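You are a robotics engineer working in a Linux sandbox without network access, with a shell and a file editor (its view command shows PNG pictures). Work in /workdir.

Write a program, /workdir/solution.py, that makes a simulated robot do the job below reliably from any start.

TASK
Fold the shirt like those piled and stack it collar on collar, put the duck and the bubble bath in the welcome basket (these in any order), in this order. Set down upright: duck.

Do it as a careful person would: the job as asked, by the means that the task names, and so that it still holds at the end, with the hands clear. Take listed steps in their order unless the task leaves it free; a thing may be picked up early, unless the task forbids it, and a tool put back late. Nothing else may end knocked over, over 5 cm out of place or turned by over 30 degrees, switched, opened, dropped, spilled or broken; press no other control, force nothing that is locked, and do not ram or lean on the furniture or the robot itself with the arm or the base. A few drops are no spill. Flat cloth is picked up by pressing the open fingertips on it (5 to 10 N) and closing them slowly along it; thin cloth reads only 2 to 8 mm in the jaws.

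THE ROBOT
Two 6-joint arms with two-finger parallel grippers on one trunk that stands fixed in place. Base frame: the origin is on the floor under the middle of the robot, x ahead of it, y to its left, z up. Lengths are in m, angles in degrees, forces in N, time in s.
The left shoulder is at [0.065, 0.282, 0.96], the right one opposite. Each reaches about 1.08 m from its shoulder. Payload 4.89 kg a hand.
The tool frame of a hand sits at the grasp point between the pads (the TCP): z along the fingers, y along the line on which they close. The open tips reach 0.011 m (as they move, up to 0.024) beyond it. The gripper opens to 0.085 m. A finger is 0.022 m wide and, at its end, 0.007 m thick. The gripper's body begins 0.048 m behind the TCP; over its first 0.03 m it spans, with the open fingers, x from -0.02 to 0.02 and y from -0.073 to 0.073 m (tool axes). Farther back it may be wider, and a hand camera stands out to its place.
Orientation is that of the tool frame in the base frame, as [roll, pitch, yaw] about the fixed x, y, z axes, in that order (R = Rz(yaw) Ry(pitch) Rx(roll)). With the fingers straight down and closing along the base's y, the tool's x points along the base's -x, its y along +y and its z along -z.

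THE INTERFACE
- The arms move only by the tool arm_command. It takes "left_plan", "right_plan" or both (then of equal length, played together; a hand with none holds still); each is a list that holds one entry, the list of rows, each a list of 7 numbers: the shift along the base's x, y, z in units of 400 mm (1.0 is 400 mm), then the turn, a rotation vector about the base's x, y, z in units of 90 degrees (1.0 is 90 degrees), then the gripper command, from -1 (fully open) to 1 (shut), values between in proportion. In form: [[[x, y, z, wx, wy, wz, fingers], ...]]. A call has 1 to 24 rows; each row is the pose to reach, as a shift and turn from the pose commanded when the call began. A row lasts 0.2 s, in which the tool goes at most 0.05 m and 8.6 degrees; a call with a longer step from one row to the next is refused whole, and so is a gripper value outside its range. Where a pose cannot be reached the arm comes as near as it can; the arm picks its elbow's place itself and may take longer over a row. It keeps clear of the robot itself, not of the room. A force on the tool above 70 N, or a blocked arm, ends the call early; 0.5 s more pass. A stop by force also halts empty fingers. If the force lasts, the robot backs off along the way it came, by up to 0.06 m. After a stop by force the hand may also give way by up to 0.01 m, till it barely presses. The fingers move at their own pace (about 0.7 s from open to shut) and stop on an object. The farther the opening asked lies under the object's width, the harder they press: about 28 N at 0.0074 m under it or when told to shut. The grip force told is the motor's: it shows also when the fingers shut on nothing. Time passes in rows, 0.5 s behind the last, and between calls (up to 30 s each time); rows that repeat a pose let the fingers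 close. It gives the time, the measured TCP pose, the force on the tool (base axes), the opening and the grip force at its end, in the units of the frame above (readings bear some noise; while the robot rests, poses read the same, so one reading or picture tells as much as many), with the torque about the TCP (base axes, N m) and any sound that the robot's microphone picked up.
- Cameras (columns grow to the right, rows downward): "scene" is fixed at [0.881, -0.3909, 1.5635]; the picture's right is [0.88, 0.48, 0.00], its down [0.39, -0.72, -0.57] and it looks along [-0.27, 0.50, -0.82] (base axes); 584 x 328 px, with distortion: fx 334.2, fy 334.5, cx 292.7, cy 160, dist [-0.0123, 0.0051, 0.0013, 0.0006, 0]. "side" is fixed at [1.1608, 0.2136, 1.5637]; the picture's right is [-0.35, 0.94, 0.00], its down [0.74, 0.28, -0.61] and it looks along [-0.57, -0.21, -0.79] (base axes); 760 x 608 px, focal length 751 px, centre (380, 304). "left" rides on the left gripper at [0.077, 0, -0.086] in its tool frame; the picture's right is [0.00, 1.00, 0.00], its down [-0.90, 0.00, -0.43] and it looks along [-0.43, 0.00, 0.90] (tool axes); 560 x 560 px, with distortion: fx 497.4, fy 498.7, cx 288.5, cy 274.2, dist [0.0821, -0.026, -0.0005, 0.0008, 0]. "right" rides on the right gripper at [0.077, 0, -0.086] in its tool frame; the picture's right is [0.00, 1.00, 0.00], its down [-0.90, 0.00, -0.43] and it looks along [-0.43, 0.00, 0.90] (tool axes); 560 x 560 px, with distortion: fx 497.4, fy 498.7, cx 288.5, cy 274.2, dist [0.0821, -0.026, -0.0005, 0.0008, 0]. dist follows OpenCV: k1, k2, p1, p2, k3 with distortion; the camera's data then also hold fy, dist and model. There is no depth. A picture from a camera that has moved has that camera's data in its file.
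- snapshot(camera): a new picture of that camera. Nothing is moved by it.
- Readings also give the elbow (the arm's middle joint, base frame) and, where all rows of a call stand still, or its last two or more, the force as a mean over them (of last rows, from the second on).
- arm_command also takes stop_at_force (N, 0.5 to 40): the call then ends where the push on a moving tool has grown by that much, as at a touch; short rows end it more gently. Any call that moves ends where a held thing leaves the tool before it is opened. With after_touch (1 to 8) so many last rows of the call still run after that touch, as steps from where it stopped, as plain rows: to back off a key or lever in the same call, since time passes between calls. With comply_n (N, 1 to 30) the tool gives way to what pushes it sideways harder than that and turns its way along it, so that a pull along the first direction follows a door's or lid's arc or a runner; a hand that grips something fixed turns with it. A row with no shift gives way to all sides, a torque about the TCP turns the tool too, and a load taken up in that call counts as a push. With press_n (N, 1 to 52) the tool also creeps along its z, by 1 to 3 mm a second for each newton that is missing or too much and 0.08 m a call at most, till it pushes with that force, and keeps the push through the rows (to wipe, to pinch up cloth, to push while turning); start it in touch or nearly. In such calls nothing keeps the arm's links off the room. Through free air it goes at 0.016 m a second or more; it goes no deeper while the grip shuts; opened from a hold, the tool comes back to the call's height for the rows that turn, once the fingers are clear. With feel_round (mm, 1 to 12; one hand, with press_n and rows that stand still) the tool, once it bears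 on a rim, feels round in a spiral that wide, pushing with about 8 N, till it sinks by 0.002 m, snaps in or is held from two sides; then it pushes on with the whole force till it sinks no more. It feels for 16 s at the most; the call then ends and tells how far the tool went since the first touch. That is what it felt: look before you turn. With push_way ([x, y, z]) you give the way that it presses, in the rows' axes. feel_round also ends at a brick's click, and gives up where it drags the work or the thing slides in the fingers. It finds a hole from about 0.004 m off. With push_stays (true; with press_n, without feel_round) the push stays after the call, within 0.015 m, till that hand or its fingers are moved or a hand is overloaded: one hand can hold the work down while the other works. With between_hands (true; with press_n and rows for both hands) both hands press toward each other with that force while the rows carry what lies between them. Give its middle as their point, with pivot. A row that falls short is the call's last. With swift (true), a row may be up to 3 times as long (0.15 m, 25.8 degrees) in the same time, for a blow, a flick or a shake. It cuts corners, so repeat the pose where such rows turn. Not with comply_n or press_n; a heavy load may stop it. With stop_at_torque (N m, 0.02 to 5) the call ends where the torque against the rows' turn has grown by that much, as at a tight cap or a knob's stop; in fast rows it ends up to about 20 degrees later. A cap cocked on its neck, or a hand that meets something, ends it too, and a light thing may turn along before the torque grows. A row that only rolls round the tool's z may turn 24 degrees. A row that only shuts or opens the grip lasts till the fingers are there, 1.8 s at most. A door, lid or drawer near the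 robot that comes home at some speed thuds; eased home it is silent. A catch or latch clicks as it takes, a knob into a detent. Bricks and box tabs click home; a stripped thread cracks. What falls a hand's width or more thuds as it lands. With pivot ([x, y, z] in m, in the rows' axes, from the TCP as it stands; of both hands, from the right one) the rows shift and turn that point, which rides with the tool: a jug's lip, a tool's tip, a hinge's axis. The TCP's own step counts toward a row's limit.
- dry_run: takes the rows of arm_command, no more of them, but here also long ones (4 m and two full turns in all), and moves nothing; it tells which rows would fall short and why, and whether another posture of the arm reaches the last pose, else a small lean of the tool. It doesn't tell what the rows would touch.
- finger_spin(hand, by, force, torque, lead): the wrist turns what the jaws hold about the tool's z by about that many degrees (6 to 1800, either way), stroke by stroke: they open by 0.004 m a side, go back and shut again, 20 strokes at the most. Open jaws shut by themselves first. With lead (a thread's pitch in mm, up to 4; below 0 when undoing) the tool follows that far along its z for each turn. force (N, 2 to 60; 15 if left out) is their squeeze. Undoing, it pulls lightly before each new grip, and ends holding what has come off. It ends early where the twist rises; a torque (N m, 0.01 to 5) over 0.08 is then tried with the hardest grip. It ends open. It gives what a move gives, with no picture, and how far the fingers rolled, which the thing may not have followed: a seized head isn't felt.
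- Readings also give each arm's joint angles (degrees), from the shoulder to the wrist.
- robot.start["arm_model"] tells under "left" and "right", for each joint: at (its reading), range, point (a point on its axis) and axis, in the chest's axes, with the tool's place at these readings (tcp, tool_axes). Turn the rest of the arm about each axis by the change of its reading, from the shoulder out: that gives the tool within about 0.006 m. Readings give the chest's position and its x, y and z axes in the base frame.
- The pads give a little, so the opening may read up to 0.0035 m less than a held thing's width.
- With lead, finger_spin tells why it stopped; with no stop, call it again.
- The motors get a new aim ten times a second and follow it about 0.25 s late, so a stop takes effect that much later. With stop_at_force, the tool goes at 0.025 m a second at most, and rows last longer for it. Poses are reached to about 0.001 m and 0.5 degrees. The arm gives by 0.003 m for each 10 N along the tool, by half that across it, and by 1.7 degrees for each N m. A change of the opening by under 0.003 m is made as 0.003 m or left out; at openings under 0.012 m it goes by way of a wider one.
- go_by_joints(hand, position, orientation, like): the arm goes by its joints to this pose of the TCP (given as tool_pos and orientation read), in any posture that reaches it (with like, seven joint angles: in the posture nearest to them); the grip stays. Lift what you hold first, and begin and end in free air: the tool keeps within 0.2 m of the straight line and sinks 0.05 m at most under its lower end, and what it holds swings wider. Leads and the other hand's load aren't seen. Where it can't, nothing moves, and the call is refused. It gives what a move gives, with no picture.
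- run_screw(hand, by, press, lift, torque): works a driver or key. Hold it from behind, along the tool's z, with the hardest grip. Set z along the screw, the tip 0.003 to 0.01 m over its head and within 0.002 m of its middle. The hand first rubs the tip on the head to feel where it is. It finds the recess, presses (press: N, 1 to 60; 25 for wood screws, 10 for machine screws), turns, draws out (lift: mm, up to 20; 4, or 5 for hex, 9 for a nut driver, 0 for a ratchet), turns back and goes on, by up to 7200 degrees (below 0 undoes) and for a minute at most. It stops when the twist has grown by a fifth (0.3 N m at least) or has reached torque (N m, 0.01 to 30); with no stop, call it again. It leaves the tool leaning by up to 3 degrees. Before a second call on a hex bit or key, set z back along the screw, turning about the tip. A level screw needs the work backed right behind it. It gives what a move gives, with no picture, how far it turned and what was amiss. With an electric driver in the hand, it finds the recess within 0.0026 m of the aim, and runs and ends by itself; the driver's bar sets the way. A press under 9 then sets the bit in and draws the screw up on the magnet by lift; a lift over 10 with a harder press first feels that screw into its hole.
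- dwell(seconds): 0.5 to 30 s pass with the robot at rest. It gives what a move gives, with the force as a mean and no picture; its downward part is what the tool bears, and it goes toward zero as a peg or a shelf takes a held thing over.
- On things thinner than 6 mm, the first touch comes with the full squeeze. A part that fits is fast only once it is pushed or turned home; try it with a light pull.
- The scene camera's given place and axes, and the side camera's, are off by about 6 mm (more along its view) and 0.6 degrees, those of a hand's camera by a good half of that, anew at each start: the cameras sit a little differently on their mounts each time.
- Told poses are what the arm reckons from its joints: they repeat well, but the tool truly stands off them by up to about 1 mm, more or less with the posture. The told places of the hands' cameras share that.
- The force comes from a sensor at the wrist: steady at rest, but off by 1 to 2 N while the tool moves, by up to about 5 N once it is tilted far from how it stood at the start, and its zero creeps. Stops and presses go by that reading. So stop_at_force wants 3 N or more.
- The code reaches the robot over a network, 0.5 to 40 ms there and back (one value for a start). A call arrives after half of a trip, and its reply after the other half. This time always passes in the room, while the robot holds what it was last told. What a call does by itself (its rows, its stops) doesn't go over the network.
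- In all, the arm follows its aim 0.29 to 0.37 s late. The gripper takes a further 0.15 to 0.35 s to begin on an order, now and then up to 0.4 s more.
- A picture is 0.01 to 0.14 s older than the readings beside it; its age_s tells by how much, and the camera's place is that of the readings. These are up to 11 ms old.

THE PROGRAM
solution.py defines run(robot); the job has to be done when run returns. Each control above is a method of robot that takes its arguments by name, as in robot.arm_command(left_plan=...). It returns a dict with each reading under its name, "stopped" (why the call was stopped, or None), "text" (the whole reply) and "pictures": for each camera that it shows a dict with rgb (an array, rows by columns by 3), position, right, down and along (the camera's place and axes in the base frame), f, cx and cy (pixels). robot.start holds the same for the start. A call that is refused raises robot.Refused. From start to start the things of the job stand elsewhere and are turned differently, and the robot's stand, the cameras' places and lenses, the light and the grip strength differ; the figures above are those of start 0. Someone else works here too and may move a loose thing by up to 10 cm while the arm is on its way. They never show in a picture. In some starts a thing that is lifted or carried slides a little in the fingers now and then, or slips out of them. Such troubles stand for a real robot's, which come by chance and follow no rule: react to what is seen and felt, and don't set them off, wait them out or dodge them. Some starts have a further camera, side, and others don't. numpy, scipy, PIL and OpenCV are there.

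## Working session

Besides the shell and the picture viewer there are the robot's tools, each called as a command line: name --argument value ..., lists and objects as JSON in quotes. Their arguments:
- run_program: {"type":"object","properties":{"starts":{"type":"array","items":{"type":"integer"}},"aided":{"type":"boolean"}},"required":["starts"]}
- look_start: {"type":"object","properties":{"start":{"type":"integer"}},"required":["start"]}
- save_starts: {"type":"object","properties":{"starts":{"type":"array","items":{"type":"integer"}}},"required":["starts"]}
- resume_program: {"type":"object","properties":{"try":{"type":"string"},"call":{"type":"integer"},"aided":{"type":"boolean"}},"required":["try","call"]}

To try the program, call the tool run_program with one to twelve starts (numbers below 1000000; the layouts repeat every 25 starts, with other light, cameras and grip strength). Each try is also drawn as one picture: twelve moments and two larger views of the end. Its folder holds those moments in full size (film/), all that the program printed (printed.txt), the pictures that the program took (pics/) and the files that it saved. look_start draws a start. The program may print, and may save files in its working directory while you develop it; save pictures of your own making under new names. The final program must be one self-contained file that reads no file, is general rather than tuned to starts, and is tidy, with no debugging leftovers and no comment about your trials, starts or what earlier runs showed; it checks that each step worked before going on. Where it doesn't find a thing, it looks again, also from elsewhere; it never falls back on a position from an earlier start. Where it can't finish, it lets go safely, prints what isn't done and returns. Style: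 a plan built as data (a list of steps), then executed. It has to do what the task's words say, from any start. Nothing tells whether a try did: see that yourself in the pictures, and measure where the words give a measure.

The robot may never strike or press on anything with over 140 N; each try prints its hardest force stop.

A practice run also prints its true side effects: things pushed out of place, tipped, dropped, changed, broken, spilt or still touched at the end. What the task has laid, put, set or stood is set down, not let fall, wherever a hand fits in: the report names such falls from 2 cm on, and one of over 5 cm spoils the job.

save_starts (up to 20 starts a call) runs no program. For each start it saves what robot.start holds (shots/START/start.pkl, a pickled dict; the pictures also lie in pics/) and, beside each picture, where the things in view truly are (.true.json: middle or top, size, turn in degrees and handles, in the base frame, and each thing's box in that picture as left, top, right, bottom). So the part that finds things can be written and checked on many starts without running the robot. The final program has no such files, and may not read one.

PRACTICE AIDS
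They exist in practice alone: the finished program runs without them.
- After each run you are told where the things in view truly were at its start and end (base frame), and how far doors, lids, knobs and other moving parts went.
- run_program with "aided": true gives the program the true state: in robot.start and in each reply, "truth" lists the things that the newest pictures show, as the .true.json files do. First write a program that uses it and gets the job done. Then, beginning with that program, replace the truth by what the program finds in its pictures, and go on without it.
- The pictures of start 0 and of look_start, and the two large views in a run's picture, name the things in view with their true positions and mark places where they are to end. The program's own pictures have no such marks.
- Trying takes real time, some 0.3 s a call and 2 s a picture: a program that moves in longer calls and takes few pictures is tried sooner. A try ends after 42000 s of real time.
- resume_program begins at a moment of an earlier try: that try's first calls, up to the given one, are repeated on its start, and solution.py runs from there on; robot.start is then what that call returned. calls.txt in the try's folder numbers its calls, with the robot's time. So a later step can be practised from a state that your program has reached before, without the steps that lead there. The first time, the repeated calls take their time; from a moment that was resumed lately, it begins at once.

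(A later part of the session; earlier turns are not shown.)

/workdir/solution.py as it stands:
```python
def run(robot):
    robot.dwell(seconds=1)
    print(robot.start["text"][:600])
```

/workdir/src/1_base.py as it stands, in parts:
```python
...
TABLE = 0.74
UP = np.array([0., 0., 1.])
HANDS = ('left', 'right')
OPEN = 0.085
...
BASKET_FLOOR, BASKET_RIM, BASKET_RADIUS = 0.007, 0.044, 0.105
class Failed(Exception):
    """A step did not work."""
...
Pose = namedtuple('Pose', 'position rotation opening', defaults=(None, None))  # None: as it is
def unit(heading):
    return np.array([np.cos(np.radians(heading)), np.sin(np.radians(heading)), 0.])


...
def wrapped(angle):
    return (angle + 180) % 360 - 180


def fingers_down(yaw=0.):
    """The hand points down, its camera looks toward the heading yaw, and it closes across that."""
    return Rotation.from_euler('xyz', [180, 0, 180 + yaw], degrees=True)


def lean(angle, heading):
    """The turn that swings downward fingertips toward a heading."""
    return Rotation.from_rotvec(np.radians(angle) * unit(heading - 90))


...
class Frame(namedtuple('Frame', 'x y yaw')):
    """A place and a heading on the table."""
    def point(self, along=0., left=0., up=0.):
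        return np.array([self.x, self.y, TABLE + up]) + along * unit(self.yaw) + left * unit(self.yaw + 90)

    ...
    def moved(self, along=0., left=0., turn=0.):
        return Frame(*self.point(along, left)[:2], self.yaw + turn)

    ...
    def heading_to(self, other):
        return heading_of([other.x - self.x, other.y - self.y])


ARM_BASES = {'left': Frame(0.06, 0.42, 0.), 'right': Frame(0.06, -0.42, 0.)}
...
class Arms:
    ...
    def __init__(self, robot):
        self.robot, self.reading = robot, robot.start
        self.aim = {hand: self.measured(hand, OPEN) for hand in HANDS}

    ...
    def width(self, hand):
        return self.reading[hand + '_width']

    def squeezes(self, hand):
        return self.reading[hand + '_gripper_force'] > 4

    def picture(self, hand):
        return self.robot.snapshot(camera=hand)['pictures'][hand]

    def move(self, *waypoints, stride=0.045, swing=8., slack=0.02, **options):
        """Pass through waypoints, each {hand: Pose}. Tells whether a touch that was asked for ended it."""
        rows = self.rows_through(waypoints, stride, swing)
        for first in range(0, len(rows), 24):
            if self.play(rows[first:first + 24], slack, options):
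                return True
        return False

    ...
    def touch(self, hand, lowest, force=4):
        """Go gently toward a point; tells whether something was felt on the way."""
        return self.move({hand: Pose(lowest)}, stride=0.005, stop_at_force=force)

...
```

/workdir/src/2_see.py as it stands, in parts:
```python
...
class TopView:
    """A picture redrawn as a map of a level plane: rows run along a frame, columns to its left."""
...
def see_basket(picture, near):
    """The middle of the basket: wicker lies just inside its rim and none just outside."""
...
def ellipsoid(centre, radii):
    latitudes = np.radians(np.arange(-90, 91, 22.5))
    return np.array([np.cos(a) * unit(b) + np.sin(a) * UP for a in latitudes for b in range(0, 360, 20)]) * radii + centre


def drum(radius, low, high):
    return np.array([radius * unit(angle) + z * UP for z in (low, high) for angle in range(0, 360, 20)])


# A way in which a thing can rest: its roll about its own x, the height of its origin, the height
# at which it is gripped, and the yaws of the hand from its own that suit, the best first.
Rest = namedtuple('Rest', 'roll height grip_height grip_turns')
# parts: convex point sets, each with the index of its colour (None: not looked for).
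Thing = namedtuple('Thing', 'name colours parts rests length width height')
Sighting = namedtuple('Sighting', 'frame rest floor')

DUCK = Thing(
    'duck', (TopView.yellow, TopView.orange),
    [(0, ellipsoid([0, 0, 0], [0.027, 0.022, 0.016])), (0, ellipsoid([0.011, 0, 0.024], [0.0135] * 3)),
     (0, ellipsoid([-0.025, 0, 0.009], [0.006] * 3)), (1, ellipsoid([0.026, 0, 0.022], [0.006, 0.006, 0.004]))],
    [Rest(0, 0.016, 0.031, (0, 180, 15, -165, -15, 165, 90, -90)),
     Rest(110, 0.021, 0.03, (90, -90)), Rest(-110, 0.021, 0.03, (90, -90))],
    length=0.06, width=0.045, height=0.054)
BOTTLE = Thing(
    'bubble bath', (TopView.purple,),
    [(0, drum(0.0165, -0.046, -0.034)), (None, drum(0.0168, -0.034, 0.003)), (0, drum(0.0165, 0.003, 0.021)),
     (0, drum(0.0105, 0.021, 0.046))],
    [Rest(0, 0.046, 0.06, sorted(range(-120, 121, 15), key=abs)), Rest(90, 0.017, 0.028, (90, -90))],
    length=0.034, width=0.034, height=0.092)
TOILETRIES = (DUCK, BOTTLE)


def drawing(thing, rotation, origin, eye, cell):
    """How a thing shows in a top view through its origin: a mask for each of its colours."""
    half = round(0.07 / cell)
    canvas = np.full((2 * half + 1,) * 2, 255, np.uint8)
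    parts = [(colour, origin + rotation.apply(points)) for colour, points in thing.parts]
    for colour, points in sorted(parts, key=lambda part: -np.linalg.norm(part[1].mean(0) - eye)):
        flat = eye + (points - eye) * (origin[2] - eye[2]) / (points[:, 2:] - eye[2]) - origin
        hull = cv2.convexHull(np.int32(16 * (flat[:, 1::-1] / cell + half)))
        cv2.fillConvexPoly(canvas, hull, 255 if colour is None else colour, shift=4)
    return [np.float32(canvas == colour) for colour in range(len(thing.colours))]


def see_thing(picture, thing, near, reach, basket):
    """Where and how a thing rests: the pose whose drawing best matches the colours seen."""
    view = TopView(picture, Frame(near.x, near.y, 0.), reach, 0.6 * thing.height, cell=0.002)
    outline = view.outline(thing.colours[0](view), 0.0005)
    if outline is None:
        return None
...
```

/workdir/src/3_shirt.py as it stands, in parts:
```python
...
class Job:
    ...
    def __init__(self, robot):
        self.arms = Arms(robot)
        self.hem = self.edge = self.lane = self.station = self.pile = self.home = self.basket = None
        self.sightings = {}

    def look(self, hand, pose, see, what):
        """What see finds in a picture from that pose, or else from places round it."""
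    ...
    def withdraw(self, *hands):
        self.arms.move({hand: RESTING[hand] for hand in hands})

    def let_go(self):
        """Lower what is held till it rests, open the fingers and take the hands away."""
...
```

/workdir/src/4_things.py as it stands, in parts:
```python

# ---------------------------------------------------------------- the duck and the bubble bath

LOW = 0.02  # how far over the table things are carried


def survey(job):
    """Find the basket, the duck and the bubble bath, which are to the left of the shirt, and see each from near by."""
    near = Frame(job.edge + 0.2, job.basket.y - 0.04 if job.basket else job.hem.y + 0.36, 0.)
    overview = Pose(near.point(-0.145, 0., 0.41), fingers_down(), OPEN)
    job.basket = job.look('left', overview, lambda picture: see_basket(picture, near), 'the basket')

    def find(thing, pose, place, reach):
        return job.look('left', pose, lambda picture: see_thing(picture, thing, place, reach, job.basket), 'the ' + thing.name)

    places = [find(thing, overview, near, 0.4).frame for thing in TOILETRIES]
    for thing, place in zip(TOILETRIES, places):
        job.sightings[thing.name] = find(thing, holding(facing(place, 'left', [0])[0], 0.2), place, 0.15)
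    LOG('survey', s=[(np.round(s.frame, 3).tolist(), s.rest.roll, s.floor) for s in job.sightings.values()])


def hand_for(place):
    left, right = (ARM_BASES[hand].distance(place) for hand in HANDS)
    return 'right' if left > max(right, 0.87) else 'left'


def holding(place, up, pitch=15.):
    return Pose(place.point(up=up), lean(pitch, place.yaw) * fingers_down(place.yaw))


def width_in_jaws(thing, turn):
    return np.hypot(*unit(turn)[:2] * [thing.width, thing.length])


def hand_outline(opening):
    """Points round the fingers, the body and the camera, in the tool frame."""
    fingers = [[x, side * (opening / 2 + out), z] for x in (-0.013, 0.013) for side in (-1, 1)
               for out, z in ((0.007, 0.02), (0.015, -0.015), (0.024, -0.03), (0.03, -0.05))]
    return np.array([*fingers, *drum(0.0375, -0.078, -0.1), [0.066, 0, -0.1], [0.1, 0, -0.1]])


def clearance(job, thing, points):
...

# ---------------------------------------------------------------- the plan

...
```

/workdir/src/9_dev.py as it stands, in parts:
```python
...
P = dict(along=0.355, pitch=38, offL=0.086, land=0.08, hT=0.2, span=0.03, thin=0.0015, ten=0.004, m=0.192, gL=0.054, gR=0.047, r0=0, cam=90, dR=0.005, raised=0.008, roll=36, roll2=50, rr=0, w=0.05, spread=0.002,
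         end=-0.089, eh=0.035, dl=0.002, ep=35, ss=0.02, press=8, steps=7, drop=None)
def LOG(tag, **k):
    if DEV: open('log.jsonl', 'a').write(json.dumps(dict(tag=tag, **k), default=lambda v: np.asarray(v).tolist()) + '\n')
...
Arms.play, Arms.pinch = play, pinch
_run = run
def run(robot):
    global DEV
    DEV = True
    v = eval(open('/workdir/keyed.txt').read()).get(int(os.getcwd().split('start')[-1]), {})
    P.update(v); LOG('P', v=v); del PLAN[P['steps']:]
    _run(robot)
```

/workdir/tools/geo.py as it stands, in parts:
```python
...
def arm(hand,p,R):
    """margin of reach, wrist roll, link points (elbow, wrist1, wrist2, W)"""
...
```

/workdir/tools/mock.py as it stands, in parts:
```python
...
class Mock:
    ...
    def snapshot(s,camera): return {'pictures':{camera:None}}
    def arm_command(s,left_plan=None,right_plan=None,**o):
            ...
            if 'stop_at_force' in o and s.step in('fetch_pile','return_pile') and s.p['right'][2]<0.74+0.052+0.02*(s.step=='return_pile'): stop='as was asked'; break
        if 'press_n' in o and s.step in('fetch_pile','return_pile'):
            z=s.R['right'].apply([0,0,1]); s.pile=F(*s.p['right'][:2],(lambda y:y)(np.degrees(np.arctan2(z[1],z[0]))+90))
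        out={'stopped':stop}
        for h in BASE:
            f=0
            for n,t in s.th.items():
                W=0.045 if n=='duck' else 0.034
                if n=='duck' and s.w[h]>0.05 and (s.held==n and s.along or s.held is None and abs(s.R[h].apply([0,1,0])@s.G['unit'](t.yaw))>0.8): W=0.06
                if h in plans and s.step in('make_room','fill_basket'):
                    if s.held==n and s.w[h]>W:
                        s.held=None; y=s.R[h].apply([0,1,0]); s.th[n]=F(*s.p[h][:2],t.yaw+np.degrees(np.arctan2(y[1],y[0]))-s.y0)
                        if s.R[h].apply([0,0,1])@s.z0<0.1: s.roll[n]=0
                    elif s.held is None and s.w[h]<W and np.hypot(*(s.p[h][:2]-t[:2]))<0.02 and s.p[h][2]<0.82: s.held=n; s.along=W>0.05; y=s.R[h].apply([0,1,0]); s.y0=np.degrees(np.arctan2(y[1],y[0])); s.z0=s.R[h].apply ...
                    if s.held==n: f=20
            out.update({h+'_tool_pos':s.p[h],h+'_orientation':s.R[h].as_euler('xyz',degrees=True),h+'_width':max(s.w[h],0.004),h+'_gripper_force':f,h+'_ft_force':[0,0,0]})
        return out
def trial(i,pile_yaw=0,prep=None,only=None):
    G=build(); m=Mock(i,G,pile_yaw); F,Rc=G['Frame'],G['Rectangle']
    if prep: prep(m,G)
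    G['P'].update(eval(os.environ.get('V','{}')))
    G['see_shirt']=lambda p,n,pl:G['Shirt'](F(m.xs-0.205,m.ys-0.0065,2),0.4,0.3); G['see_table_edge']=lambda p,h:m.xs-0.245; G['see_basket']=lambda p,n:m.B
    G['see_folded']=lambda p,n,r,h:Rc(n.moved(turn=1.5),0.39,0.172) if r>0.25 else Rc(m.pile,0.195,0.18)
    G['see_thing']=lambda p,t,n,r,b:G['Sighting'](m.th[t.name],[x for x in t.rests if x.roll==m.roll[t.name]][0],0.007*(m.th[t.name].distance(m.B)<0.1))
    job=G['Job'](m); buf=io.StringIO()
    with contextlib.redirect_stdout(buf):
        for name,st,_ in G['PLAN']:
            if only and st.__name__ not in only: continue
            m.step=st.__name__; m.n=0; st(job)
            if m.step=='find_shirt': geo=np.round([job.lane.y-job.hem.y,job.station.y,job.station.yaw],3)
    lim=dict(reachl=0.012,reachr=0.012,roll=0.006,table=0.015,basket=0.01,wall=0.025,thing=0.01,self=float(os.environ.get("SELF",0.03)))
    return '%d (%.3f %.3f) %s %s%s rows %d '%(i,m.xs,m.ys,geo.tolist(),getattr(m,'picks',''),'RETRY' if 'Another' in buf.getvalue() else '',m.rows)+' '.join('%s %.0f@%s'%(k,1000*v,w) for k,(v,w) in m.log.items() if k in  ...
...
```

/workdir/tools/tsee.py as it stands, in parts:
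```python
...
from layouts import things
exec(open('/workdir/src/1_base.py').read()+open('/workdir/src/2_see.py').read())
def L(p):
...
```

```bash
cd /workdir && cp -r src /tmp/src_030 && python3 - <<'E'
s=open('src/2_see.py').read()
i=s.index('# A way in which a thing can rest')
s=s[:i]+'''# A way in which a thing can rest: its roll about its own x, the height of its origin, the height
# at which it is gripped, and the yaws of the hand from its own that suit, the best first.
Rest = namedtuple('Rest', 'roll height grip_height grip_turns')
# parts: convex point sets, each with the index of its colour (None: not looked for).
Thing = namedtuple('Thing', 'name colours parts rests length width height')

DUCK = Thing(
    'duck', (TopView.yellow, TopView.orange),
    [(0, ellipsoid([0, 0, 0], [0.027, 0.022, 0.016])), (0, ellipsoid([0.011, 0, 0.024], [0.0135] * 3)),
     (0, ellipsoid([-0.025, 0, 0.009], [0.006] * 3)), (1, ellipsoid([0.026, 0, 0.022], [0.006, 0.006, 0.004]))],
    [Rest(0, 0.016, 0.031, (0, 180, 15, -165, -15, 165, 90, -90)),
     *(Rest(roll, 0.021, 0.03, (90, -90, 45, -135, 0, 180)) for roll in (110, -110))],
    length=0.06, width=0.045, height=0.054)
BOTTLE = Thing(
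    'bubble bath', (TopView.purple,),
    [(0, drum(0.0165, -0.046, -0.034)), (None, drum(0.0168, -0.034, 0.003)), (0, drum(0.0165, 0.003, 0.021)),
     (0, drum(0.0105, 0.021, 0.046))],
    [Rest(0, 0.046, 0.06, sorted(range(-120, 121, 15), key=abs)), Rest(90, 0.017, 0.028, (90, -90))],
    length=0.034, width=0.034, height=0.092)
TOILETRIES = (DUCK, BOTTLE)


class Sighting(namedtuple('Sighting', 'thing frame rest floor')):
    """Where and how a thing rests; floor is the height of what it rests on."""

    def origin(self):
        return self.frame.point(up=self.floor + self.rest.height)

    def parts(self):
        rotation = Rotation.from_euler('xz', [self.rest.roll, self.frame.yaw], degrees=True)
        return [(colour, self.origin() + rotation.apply(points)) for colour, points in self.thing.parts]

    def drawing(self, eye, cell):
        """How it shows in a top view through its origin: a mask for each of its colours."""
        half, origin = round(0.07 / cell), self.origin()
        canvas = np.full((2 * half + 1,) * 2, 255, np.uint8)
        for colour, points in sorted(self.parts(), key=lambda part: -np.linalg.norm(part[1].mean(0) - eye)):
            flat = eye + (points - eye) * (origin[2] - eye[2]) / (points[:, 2:] - eye[2]) - origin
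            hull = cv2.convexHull(np.int32(16 * (flat[:, 1::-1] / cell + half)))
            cv2.fillConvexPoly(canvas, hull, 255 if colour is None else colour, shift=4)
        return [np.float32(canvas == colour) for colour in range(len(self.thing.colours))]


def see_patch(picture, thing, near, reach):
    """The middle of the largest patch of a thing's main colour."""
    view = TopView(picture, Frame(near.x, near.y, 0.), reach, 0.6 * thing.height, cell=0.002)
    outline = view.outline(thing.colours[0](view), 0.0005)
    return None if outline is None else view.frame.moved(*outline.mean(0))


def matches(picture, guess, yaws):
    """For each yaw: how well a guess can be made to cover the colours seen (up to 1), and the shift that does it."""
    view = TopView(picture, guess.frame, 0.115, guess.floor + guess.rest.height)
    seen = [np.float32(colour(view)) for colour in guess.thing.colours]
    for yaw in yaws:
        drawn = guess._replace(frame=guess.frame.moved(turn=yaw)).drawing(np.array(picture['position']), view.cell)
        shared = sum(weight * cv2.matchTemplate(a, b, cv2.TM_CCORR) for weight, a, b in zip((1, 2), seen, drawn))
        areas = sum(weight * (a.sum() + b.sum()) for weight, a, b in zip((1, 2), seen, drawn))
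        cells = np.array(np.unravel_index(shared.argmax(), shared.shape)) - len(shared) // 2
        yield 2 * shared.max() / areas, *cells * view.cell


def see_thing(pictures, thing, patch, basket, rests):
    """The sighting that suits all pictures best. It takes two sides to tell a standing duck from a lying one."""
    floor = BASKET_FLOOR if patch.distance(basket) < BASKET_RADIUS else 0.
    best_score, best = 0.45, None
    for rest in rests:
        yaws = [0] if thing.length == thing.width and not rest.roll else range(0, 360, 10)
        fits = np.mean([list(matches(picture, Sighting(thing, patch, rest, floor), yaws)) for picture in pictures], axis=0)
        LOG('fit', r=[thing.name[0], rest.roll, round(float(fits[:, 0].max()), 3)], n=len(pictures))
        for yaw, (score, *shift) in zip(yaws, fits):
            if score > best_score:
                best_score, best = score, Sighting(thing, patch.moved(*shift, turn=yaw), rest, floor)
    return best
'''
open('src/2_see.py','w').write(s)

s=open('src/4_things.py').read()
j=s.index('# ---------------------------------------------------------------- the plan')
s='''

# ---------------------------------------------------------------- the duck and the bubble bath

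LOW = 0.02  # how far over the table things are carried


def holding(place, up, pitch=15.):
    return Pose(place.point(up=up), lean(pitch, place.yaw) * fingers_down(place.yaw))


def facing(place, hand, turns):
    return [Frame(place.x, place.y, ARM_BASES[hand].heading_to(place) + turn) for turn in turns]


def hand_for(place):
    left, right = (ARM_BASES[hand].distance(place) for hand in HANDS)
    return 'right' if left > max(right, 0.87) else 'left'


def survey(job):
    """Find the basket, the duck and the bubble bath, which are to the left of the shirt; see each thing from two sides."""
    near = Frame(job.edge + 0.2, job.basket.y - 0.04 if job.basket else job.hem.y + 0.36, 0.)
    overview = Pose(near.point(-0.145, 0., 0.41), fingers_down(), OPEN)
    job.basket = job.look('left', overview, lambda picture: see_basket(picture, near), 'the basket')

    def find(thing, pose, place, reach):
        return job.look('left', pose, lambda picture: see_patch(picture, thing, place, reach), 'the ' + thing.name)

    job.sightings = []
    for thing, patch in [(thing, find(thing, overview, near, 0.4)) for thing in TOILETRIES]:
        pictures = []
        for side in facing(patch, 'left', (35, -35)):
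            patch = find(thing, holding(side, 0.2), patch, 0.15)
            pictures.append(job.arms.last_picture)
        seen = see_thing(pictures, thing, patch, job.basket, thing.rests)
        if seen is None:
            raise Failed(f'the {thing.name} cannot be made out')
        job.sightings.append(seen)
    LOG('survey', s=[(np.round(s.frame, 3).tolist(), s.rest.roll, s.floor) for s in job.sightings])


def width_in_jaws(seen, grip):
    return np.hypot(*unit(grip.yaw - seen.frame.yaw)[:2] * [seen.thing.width, seen.thing.length])


def hand_outline(opening):
    """Points round the fingers, the body and the camera, in the tool frame."""
    fingers = [[x, side * (opening / 2 + out), z] for x in (-0.013, 0.013) for side in (-1, 1)
               for out, z in ((0.007, 0.02), (0.015, -0.015), (0.024, -0.03), (0.03, -0.05))]
    return np.array([*fingers, *drum(0.0375, -0.078, -0.1), [0.066, 0, -0.1], [0.1, 0, -0.1]])


def clearance(job, thing, points):
    """How far points stay from the basket's wall and from the other thing, all taken as upright tubes."""
    tubes = [(job.basket.point(), BASKET_RADIUS - 0.02, BASKET_RADIUS, TABLE + BASKET_RIM + 0.01)]
    for _, part in (part for other in job.sightings if other.thing is not thing for part in other.parts()):
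        tubes.append((part.mean(0), -1., np.hypot(*(part - part.mean(0)).T[:2]).max(), part[:, 2].max()))
    gaps = []
    for centre, inner, outer, top in tubes:
        distance = np.hypot(*(points - centre).T[:2])
        gaps.append(np.max([distance - outer, inner - distance, points[:, 2] - top], axis=0).min())
    return min(gaps)


def room_for_hand(job, seen, grip, place, floor):
    """The clearance of the open hand at a place; more than 0.02 gains nothing."""
    pose = holding(place, floor + seen.rest.grip_height)
    outline = hand_outline(width_in_jaws(seen, grip) + 0.02)
    return min(0.02, clearance(job, seen.thing, pose.position + pose.rotation.apply(outline)))


def room(job, seen, grip, place, floor):
    """The clearance of the hand and of the thing that it has brought to a place."""
    brought = seen._replace(frame=place.moved(turn=seen.frame.yaw - grip.yaw), floor=floor)
    body = np.vstack([points for _, points in brought.parts()])
    return min(room_for_hand(job, seen, grip, place, floor), clearance(job, seen.thing, body) + 0.003)


def best_place(hand, places, rooms):
    """Of places with a yaw for the hand, the one with the most room that suits the arm."""
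    askew = np.abs([wrapped(place.yaw - ARM_BASES[hand].heading_to(place)) for place in places])
    return places[np.argmax(rooms - np.linspace(0, 0.004, len(places)) - 0.00002 * askew - (askew > 105))]


def best_grip(job, seen):
    """The grip on a thing, and the room that it has. A thing is taken by its ends only where there is none beside it."""
    grips = [seen.frame.moved(turn=turn) for turn in seen.rest.grip_turns]
    rooms = [room_for_hand(job, seen, grip, grip, seen.floor) for grip in grips]
    spans = np.array([width_in_jaws(seen, grip) - seen.thing.width for grip in grips])
    grip = best_place(hand_for(seen.frame), grips, rooms - (-0.5 if seen.rest.roll else 1.2) * spans)
    return grip, rooms[grips.index(grip)]


def look_closely(job, hand, seen, grip):
    """Hover over a thing and see it anew. The grip is shifted to suit, unless the thing has been moved."""
    job.arms.move({hand: holding(grip, 0.19)._replace(opening=0.07)}, slack=0.06)
    now = see_thing([job.arms.picture(hand)], seen.thing, seen.frame._replace(yaw=0.), job.basket, [seen.rest])
    if now is None or now.frame.distance(seen.frame) > 0.02:
        raise Failed(f'the {seen.thing.name} is no longer there')
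    return now.frame._replace(yaw=grip.yaw)


def grasp(job, hand, pose, width):
    arms = job.arms
    arms.move({hand: Pose(pose.position + 0.06 * UP, pose.rotation, min(width + 0.022, OPEN))})
    if arms.touch(hand, pose.position) and arms.aim[hand].position[2] > pose.position[2] + 0.008:
        raise Failed('something is under the fingers')
    arms.grip(0.8 * width, hand)
    if not arms.squeezes(hand):
        arms.grip(0.5 * width, hand)
    if not arms.squeezes(hand) or arms.width(hand) > width + 0.004:
        arms.grip(min(width + 0.022, OPEN), hand)
        raise Failed('the grasp missed')


def set_down(job, hand, pose):
    """Lower what is held till it rests, and leave it there. Tells False, still holding it, if something is in the way."""
    arms = job.arms
    arms.touch(hand, pose.position - 0.01 * UP, force=3)
    if not arms.squeezes(hand):
        raise Failed('it slipped out of the fingers')
    if arms.aim[hand].position[2] > pose.position[2] + 0.02:
        return False
    arms.grip(min(arms.width(hand) + 0.018, OPEN), hand)
    arms.rise(0.12, hand)
    return True


def low_way(job, hand, seen, grip, place):
    """Poses that keep a thing just over the table, and lift it no sooner and no higher than it takes."""
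    outward = ARM_BASES[hand].heading_to(place)
    ends = [(end.x, end.y, outward + wrapped(end.yaw - outward)) for end in (grip, place)]
    stops = [Frame(*stop) for stop in np.linspace(*ends, 21)]
    lifts = [next((lift for lift in (LOW, 0.08) if room(job, seen, grip, stop, lift) > 0.015), 0.12) for stop in stops]
    rise = max(next((index for index, lift in enumerate(lifts) if lift > LOW), 0) - 1, 0)
    course = [(0, LOW), (rise // 2, LOW), (rise, LOW), (rise, max(lifts)), (10 + rise // 2, max(lifts)), (20, max(lifts))]
    return [{hand: holding(stops[index], seen.rest.grip_height + lift)} for index, lift in dict.fromkeys(course)]


def carry(job, seen, places, floor=0.):
    """Take a thing as it rests to the best of some places, or back again if that turns out to be blocked."""
    hand, height = hand_for(seen.frame), seen.rest.grip_height
    if hand == 'right':
        job.withdraw('left')
    grip = look_closely(job, hand, seen, best_grip(job, seen)[0])
    place = best_place(hand, places, [room(job, seen, grip, place, floor) for place in places])
    way = low_way(job, hand, seen, grip, place)
    grasp(job, hand, holding(grip, seen.floor + height), width_in_jaws(seen, grip))
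    job.arms.move(*way, stride=0.035, slack=0.06)
    if not set_down(job, hand, holding(place, floor + height)):
        job.arms.move(*reversed(way), stride=0.035, slack=0.06)
        set_down(job, hand, holding(grip, seen.floor + height))
        raise Failed('its place is not free')


def nudge(job, seen):
    """Push a thing that lies against the basket lengthwise, till the fingers fit beside it."""
    arms = job.arms
    course = min((seen.frame.moved(turn=turn) for turn in (90, -90)), key=lambda frame: abs(wrapped(frame.yaw + 120)))
    yaw = best_place('left', [seen.frame, seen.frame.moved(turn=180)], np.zeros(2)).yaw
    start, end = (course.moved(along)._replace(yaw=yaw) for along in (-0.07, 0.015))
    arms.move({'left': holding(start, 0.19)._replace(opening=0.)}, {'left': holding(start, 0.1)})
    if arms.touch('left', start.point(up=0.032)) or arms.touch('left', end.point(up=0.032), force=10):
        raise Failed('something is in the way')
    arms.rise(0.12, 'left')


def stand_up(job, seen):
    """Take a lying thing with the hand leaning over its head, and swing the hand through a right angle."""
    turn = 90 if abs(wrapped(seen.frame.yaw + 90 - ARM_BASES['left'].heading_to(seen.frame))) < 90 else -90
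    head, offset = np.sign(seen.rest.roll * -turn), seen.rest.grip_height - seen.rest.height
    grip = look_closely(job, 'left', seen, seen.frame.moved(turn=turn)).moved(head * offset)
    grasp(job, 'left', holding(grip, seen.rest.grip_height, -45 * head), seen.thing.length)
    job.arms.move({'left': holding(grip, 0.085, -45 * head)}, {'left': holding(grip, 0.085, 45 * head)})
    if not set_down(job, 'left', holding(grip, seen.thing.rests[0].height + offset, 45 * head)):
        raise Failed('it did not turn with the hand')


def keep_at(job, pending, handle):
    """Look, handle one of the things that are pending, and look again, till none is left."""
    for _ in range(10):
        survey(job)
        sightings = [seen for seen in job.sightings if pending(seen)]
        if not sightings:
            return
        seen = max(sightings, key=lambda each: min(best_grip(job, each)[1], 0.012) - bool(each.rest.roll))
        try:
            if seen.rest.roll and not seen.floor and best_grip(job, seen)[1] < 0:
                nudge(job, seen)
            else:
                handle(seen)
        except Failed as trouble:
            print(f'Another go at the {seen.thing.name}: {trouble}.')
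            job.let_go()
        job.withdraw('right')
    raise Failed(f'the {seen.thing.name} is not in its place')


def make_room(job):
    """Set what stands where the shirt and the hands will pass aside, in front of the basket."""
    clear = job.lane.y + 0.215

    def set_aside(seen):
        spots = [Frame(job.edge + inward, y, 0.)
                 for y in np.linspace(clear + 0.045, job.basket.y + 0.09, 7) for inward in (0.07, 0.05, 0.09)]
        hand = hand_for(seen.frame)
        carry(job, seen, [place for spot in spots if ARM_BASES[hand].distance(spot) < 0.9
                          for place in facing(spot, hand, range(-90, 91, 30))])

    keep_at(job, lambda seen: seen.frame.y - seen.thing.length / 2 < clear, set_aside)


def fill_basket(job):
    """The low duck goes to the near side, the tall bottle beyond it; what lies on its side is stood up first."""
    def put_in(seen):
        free = Frame(job.edge + 0.1, job.basket.y - 0.19, 0.)
        hand, outward = hand_for(seen.frame), ARM_BASES['left'].heading_to(job.basket)
        if hand == 'left' and not seen.rest.roll:
            side, radius = (210, 0.03) if seen.thing is DUCK else (50, 0.044)
            spots = [Frame(job.basket.x, job.basket.y, outward + side + turn).moved(radius)
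                     for turn in (0, 30, -30, 60, -60, 90, -90, 120, -120, 180)]
            carry(job, seen, [place for spot in spots for place in facing(spot, hand, range(-60, 61, 15))], BASKET_FLOOR)
        elif seen.frame.distance(free) > 0.03:
            carry(job, seen, facing(free, 'left', (90, -90)))
        else:
            stand_up(job, seen)

    keep_at(job, lambda seen: not seen.floor or (seen.thing is DUCK and seen.rest.roll), put_in)
    job.withdraw(*HANDS)


'''+s[j:]
open('src/4_things.py','w').write(s)
s=open('src/1_base.py').read()
s=s.replace("""        return self.robot.snapshot(camera=hand)['pictures'][hand]
""","""        self.last_picture = self.robot.snapshot(camera=hand)['pictures'][hand]
        return self.last_picture
""").replace("self.robot, self.reading = robot, robot.start","self.robot, self.reading, self.last_picture = robot, robot.start, None")
open('src/1_base.py','w').write(s)
s=open('src/3_shirt.py').read()
s=s.replace("self.sightings = {}","self.sightings = []")
open('src/3_shirt.py','w').write(s)
E
grep -n "turn = 90" /tmp/src_030/4_things.py; cat tools/geo.py
```

```text
143:    turn = 90 if abs(wrapped(seen.frame.yaw - ARM_BASES['left'].heading_to(seen.frame))) < 90 else -90
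import sys; sys.path.insert(0,'/workdir/tools')
import numpy as np
from scipy.spatial.transform import Rotation as Rot
BASE={'left':np.array([0.06,0.42,0.96]),'right':np.array([0.06,-0.42,0.96])}
def arm(hand,p,R):
    """margin of reach, wrist roll, link points (elbow, wrist1, wrist2, W)"""
    M=R.as_matrix(); z=M[:,2]; W=p-0.242*z; d=W-BASE[hand]; s=-1 if hand=='left' else 1
    q1=np.arctan2(d[1],d[0])-s*np.arcsin(0.130/np.hypot(*d[:2])); f=np.array([np.cos(q1),np.sin(q1),0]); n=np.array([-f[1],f[0],0])
    u=np.cross(z,n); u/=np.linalg.norm(u); P4=W-0.1*u; e=P4-BASE[hand]; r,h=e@f,e[2]; L=np.hypot(r,h)
    c=np.clip((0.425**2+L*L-0.392**2)/(2*0.425*L),-1,1); a=np.arctan2(h,r)+np.arccos(c)
    E=BASE[hand]+0.425*(np.cos(a)*f+np.sin(a)*np.array([0,0,1]))
    roll=np.degrees(np.arctan2(np.cross(u,-M[:,0])@z,u@-M[:,0]))
    return 0.8165-L,roll,[E,P4-s*0.127*n,P4,W]
def box(x,y,z,st=0.01):
    g=[np.linspace(a,b,int(abs(b-a)/st)+2) for a,b in (x,y,z)]; P=np.stack(np.meshgrid(*g),-1).reshape(-1,3)
    return P[sum((P[:,i]==g[i][0])|(P[:,i]==g[i][-1]) for i in range(3))>=2]
def cyl(r,z0,z1): return np.array([[r*np.cos(a),r*np.sin(a),z] for a in np.arange(0,6.28,0.4) for z in np.arange(z0,z1,0.015)])
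FIX=np.vstack([box((-0.02,0.02),(-0.045,0.045),(-0.1,-0.048)),cyl(0.0375,-0.16,-0.078),cyl(0.045,-0.29,-0.16),box((0.066,0.1),(-0.025,0.025),(-0.135,-0.10)),box((-0.057,-0.032),(-0.025,0.025),(-0.14,-0.10))])
def cloud(p,R,w):
    F=[]; tip=0.011+0.013*np.sqrt(max(0,1-(w/0.085)**2))
    for s in(-1,1):
        for z,y,x in ((tip,0.007,0.011),(0,0.008,0.011),(-0.015,0.015,0.013),(-0.03,0.024,0.014),(-0.048,0.03,0.02),(-0.07,0.03,0.02)):
            F+=[[a*x,s*(w/2+b*y),z] for a in(-1,1) for b in(0,1)]
    return p+R.apply(np.vstack([F,FIX])),len(F)
def basket_clear(C,B):
    d=C[:,:2]-B; r=np.hypot(*d.T); h=C[:,2]-0.74
    wall=np.hypot(np.maximum(np.abs(r-0.098)-0.007,0),np.maximum(h-0.05,0))
    hd=np.sqrt(np.maximum(np.abs(d[:,0])-0.035,0)**2+(np.abs(d[:,1])-0.1)**2+np.maximum(h-0.062,0)**2)-0.009
    return min(wall.min(),hd.min())
if __name__=='__main__':
    from lib import arms,ori
    A=arms(0)
    for h,p,R in (('left',[0.85,-0.15,0.76],ori(90,45,-90)),('right',[0.68,-0.44,0.8],ori(105,0)),('left',[0.75,-0.35,1.0],ori(130,45,-50)),('right',[1.02,-0.1,0.76],ori(0,40,0))):
        q,e=A[h].ik(np.array(p),R,n=200); m,roll,P=arm(h,np.array(p),R); print(round(e,4),np.degrees(q).round(),round(m,3),round(roll),np.round(P[1],3),A[h].fk(q)[2][3].round(3))
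```

```bash
cd /workdir && python3 - <<'E'
s=open('src/4_things.py').read()
s=s.replace("turn = 90 if abs(wrapped(seen.frame.yaw + 90 - ARM_BASES['left'].heading_to(seen.frame))) < 90 else -90","turn = 90 if abs(wrapped(seen.frame.yaw - ARM_BASES['left'].heading_to(seen.frame))) < 90 else -90")
s=s.replace("""    return places[np.argmax(rooms - np.linspace(0, 0.004, len(places)) - 0.00002 * askew - (askew > 105))]
""","""    limit = [105 if ARM_BASES[hand].distance(place) < 0.9 else 61 for place in places]
    return places[np.argmax(rooms - np.linspace(0, 0.004, len(places)) - 0.00002 * askew - (askew > limit))]
""")
open('src/4_things.py','w').write(s)
s=open('src/2_see.py').read()
s=s.replace("(90, -90, 45, -135, 0, 180)","(90, -90, 0, 180, 45, -135, -45, 135)")
open('src/2_see.py','w').write(s)
s=open('tools/mock.py').read()
s=s.replace("""    G['see_thing']=lambda p,t,n,r,b:G['Sighting'](m.th[t.name],""","""    G['see_patch']=lambda p,t,n,r:m.th[t.name]._replace(yaw=0.)
    G['see_thing']=lambda p,t,n,b,r:G['Sighting'](t,m.th[t.name],""")
s=s.replace("if n=='duck' and s.w[h]>0.05 and (s.held==n and s.along or s.held is None and abs(s.R[h].apply([0,1,0])@s.G['unit'](t.yaw))>0.8): W=0.06","if n=='duck' and (s.held==n and s.along or s.held is None and abs(s.R[h].apply([0,1,0])@s.G['unit'](t.yaw))>0.8): W=0.06")
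open('tools/mock.py','w').write(s)
E
SELF=0.02 OMP_NUM_THREADS=1 timeout 550 python3 tools/mock.py 2>&1 | tail -30 | cut -d']' -f2
```

```text
 dL dL bL  rows 720 
 dL bL  rows 690 
 bL bL dL  rows 778 thing 5@fill_basket:30
 bL dL bL  rows 757 reachr -2@fetch_pile:2
 bL bL dL  rows 736 thing 5@fill_basket:30
 dL dL bL  rows 739 
 dL dL bL  rows 755 reachr -4@fetch_pile:2
 dL dL bL  rows 729 
 bL dL bL  rows 711 
 bR dL bL  rows 775 reachr -2@fetch_pile:2
 dL bL  rows 655 
 dL dL bL  rows 760 
 bL dL  rows 640 thing 5@fill_basket:30
 bL dL bL  rows 771 
 bL dL bL  rows 713 
 bL dL  rows 677 basket 2@fill_basket:26 thing 5@fill_basket:30 reachr -1@return_pile:6
 dL bL  rows 632 reachr 7@fold_sides:8
 bL dL bL  rows 745 
 dL bL  rows 638 
 dL bL  rows 641 
 dL bL  rows 672 
 dR dL bL  rows 797 reachr -4@return_pile:6
 bR dL bL  rows 758 
 dL bL  rows 664 
 bR dL bL  rows 775 reachr -4@fetch_pile:2
```

```bash
cd /workdir && python3 - <<'E'
s=open('src/9_dev.py').read()
s=s.replace("steps=7, drop=None)","steps=7, drop=None, only=None, spill=[])")
s=s.replace("_run = run\n","""_grasp = grasp
def grasp(job, hand, pose, width):
    _grasp(job, hand, pose, width); arms = job.arms
    if P['spill'] and P['spill'][0][0] == ('d' if width > 0.04 else 'b'):
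        _, bearing, dist, up, yaw, pitch, roll = P['spill'].pop(0); F = Frame(job.basket.x, job.basket.y, bearing).moved(dist)._replace(yaw=yaw)
        p = holding(F, 0.15, pitch); p = p._replace(rotation=lean(roll, yaw + 90) * p.rotation)
        arms.rise(0.11, hand); arms.move({hand: p}, {hand: p._replace(position=F.point(up=up))}, slack=0.1); arms.grip(0.075, hand); arms.rise(0.1, hand)
        r = arms.robot.snapshot(camera='scene'); LOG('spilt', t=[(t['name'], t['centre']) for t in r.get('truth', []) if t['name'] in ('duck', 'bubble bath')])
        raise Failed('test spill')
_run = run
""")
s=s.replace("del PLAN[P['steps']:]\n","del PLAN[P['steps']:]\n    if P['only']: PLAN[:] = [PLAN[i] for i in P['only']]\n")
open('src/9_dev.py','w').write(s)
K={
3100:[('d',215,0.2,0.05,0,15,60)],
3101:[('d',200,0.02,0.06,-20,15,-60)],
3102:[('b',215,0.13,0.05,-55,70,0)],
3103:[('b',215,0.2,0.05,0,70,0)],
3104:[('d',180,0.105,0.09,0,15,50)],
3107:[('b',180,0.1,0.14,0,15,0)],
3110:[('d',90,0.03,0.06,30,15,60)],
3112:[('d',180,0.03,0.06,0,15,-60)],
3115:[('d',225,0.135,0.05,45,15,-60)],
3116:[('b',180,0.02,0.07,0,70,0)],
3118:[('b',240,0.125,0.05,-30,70,0)],
3119:[('d',0,0.03,0.06,0,15,60),('b',210,0.2,0.05,-60,70,0)],
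}
open('keyed.txt','w').write(repr({k:dict(only=[0,6],spill=v) for k,v in K.items()}))
E
cat src/*.py > solution.py; python3 -c "import solution"
```

```text
(no output)
```

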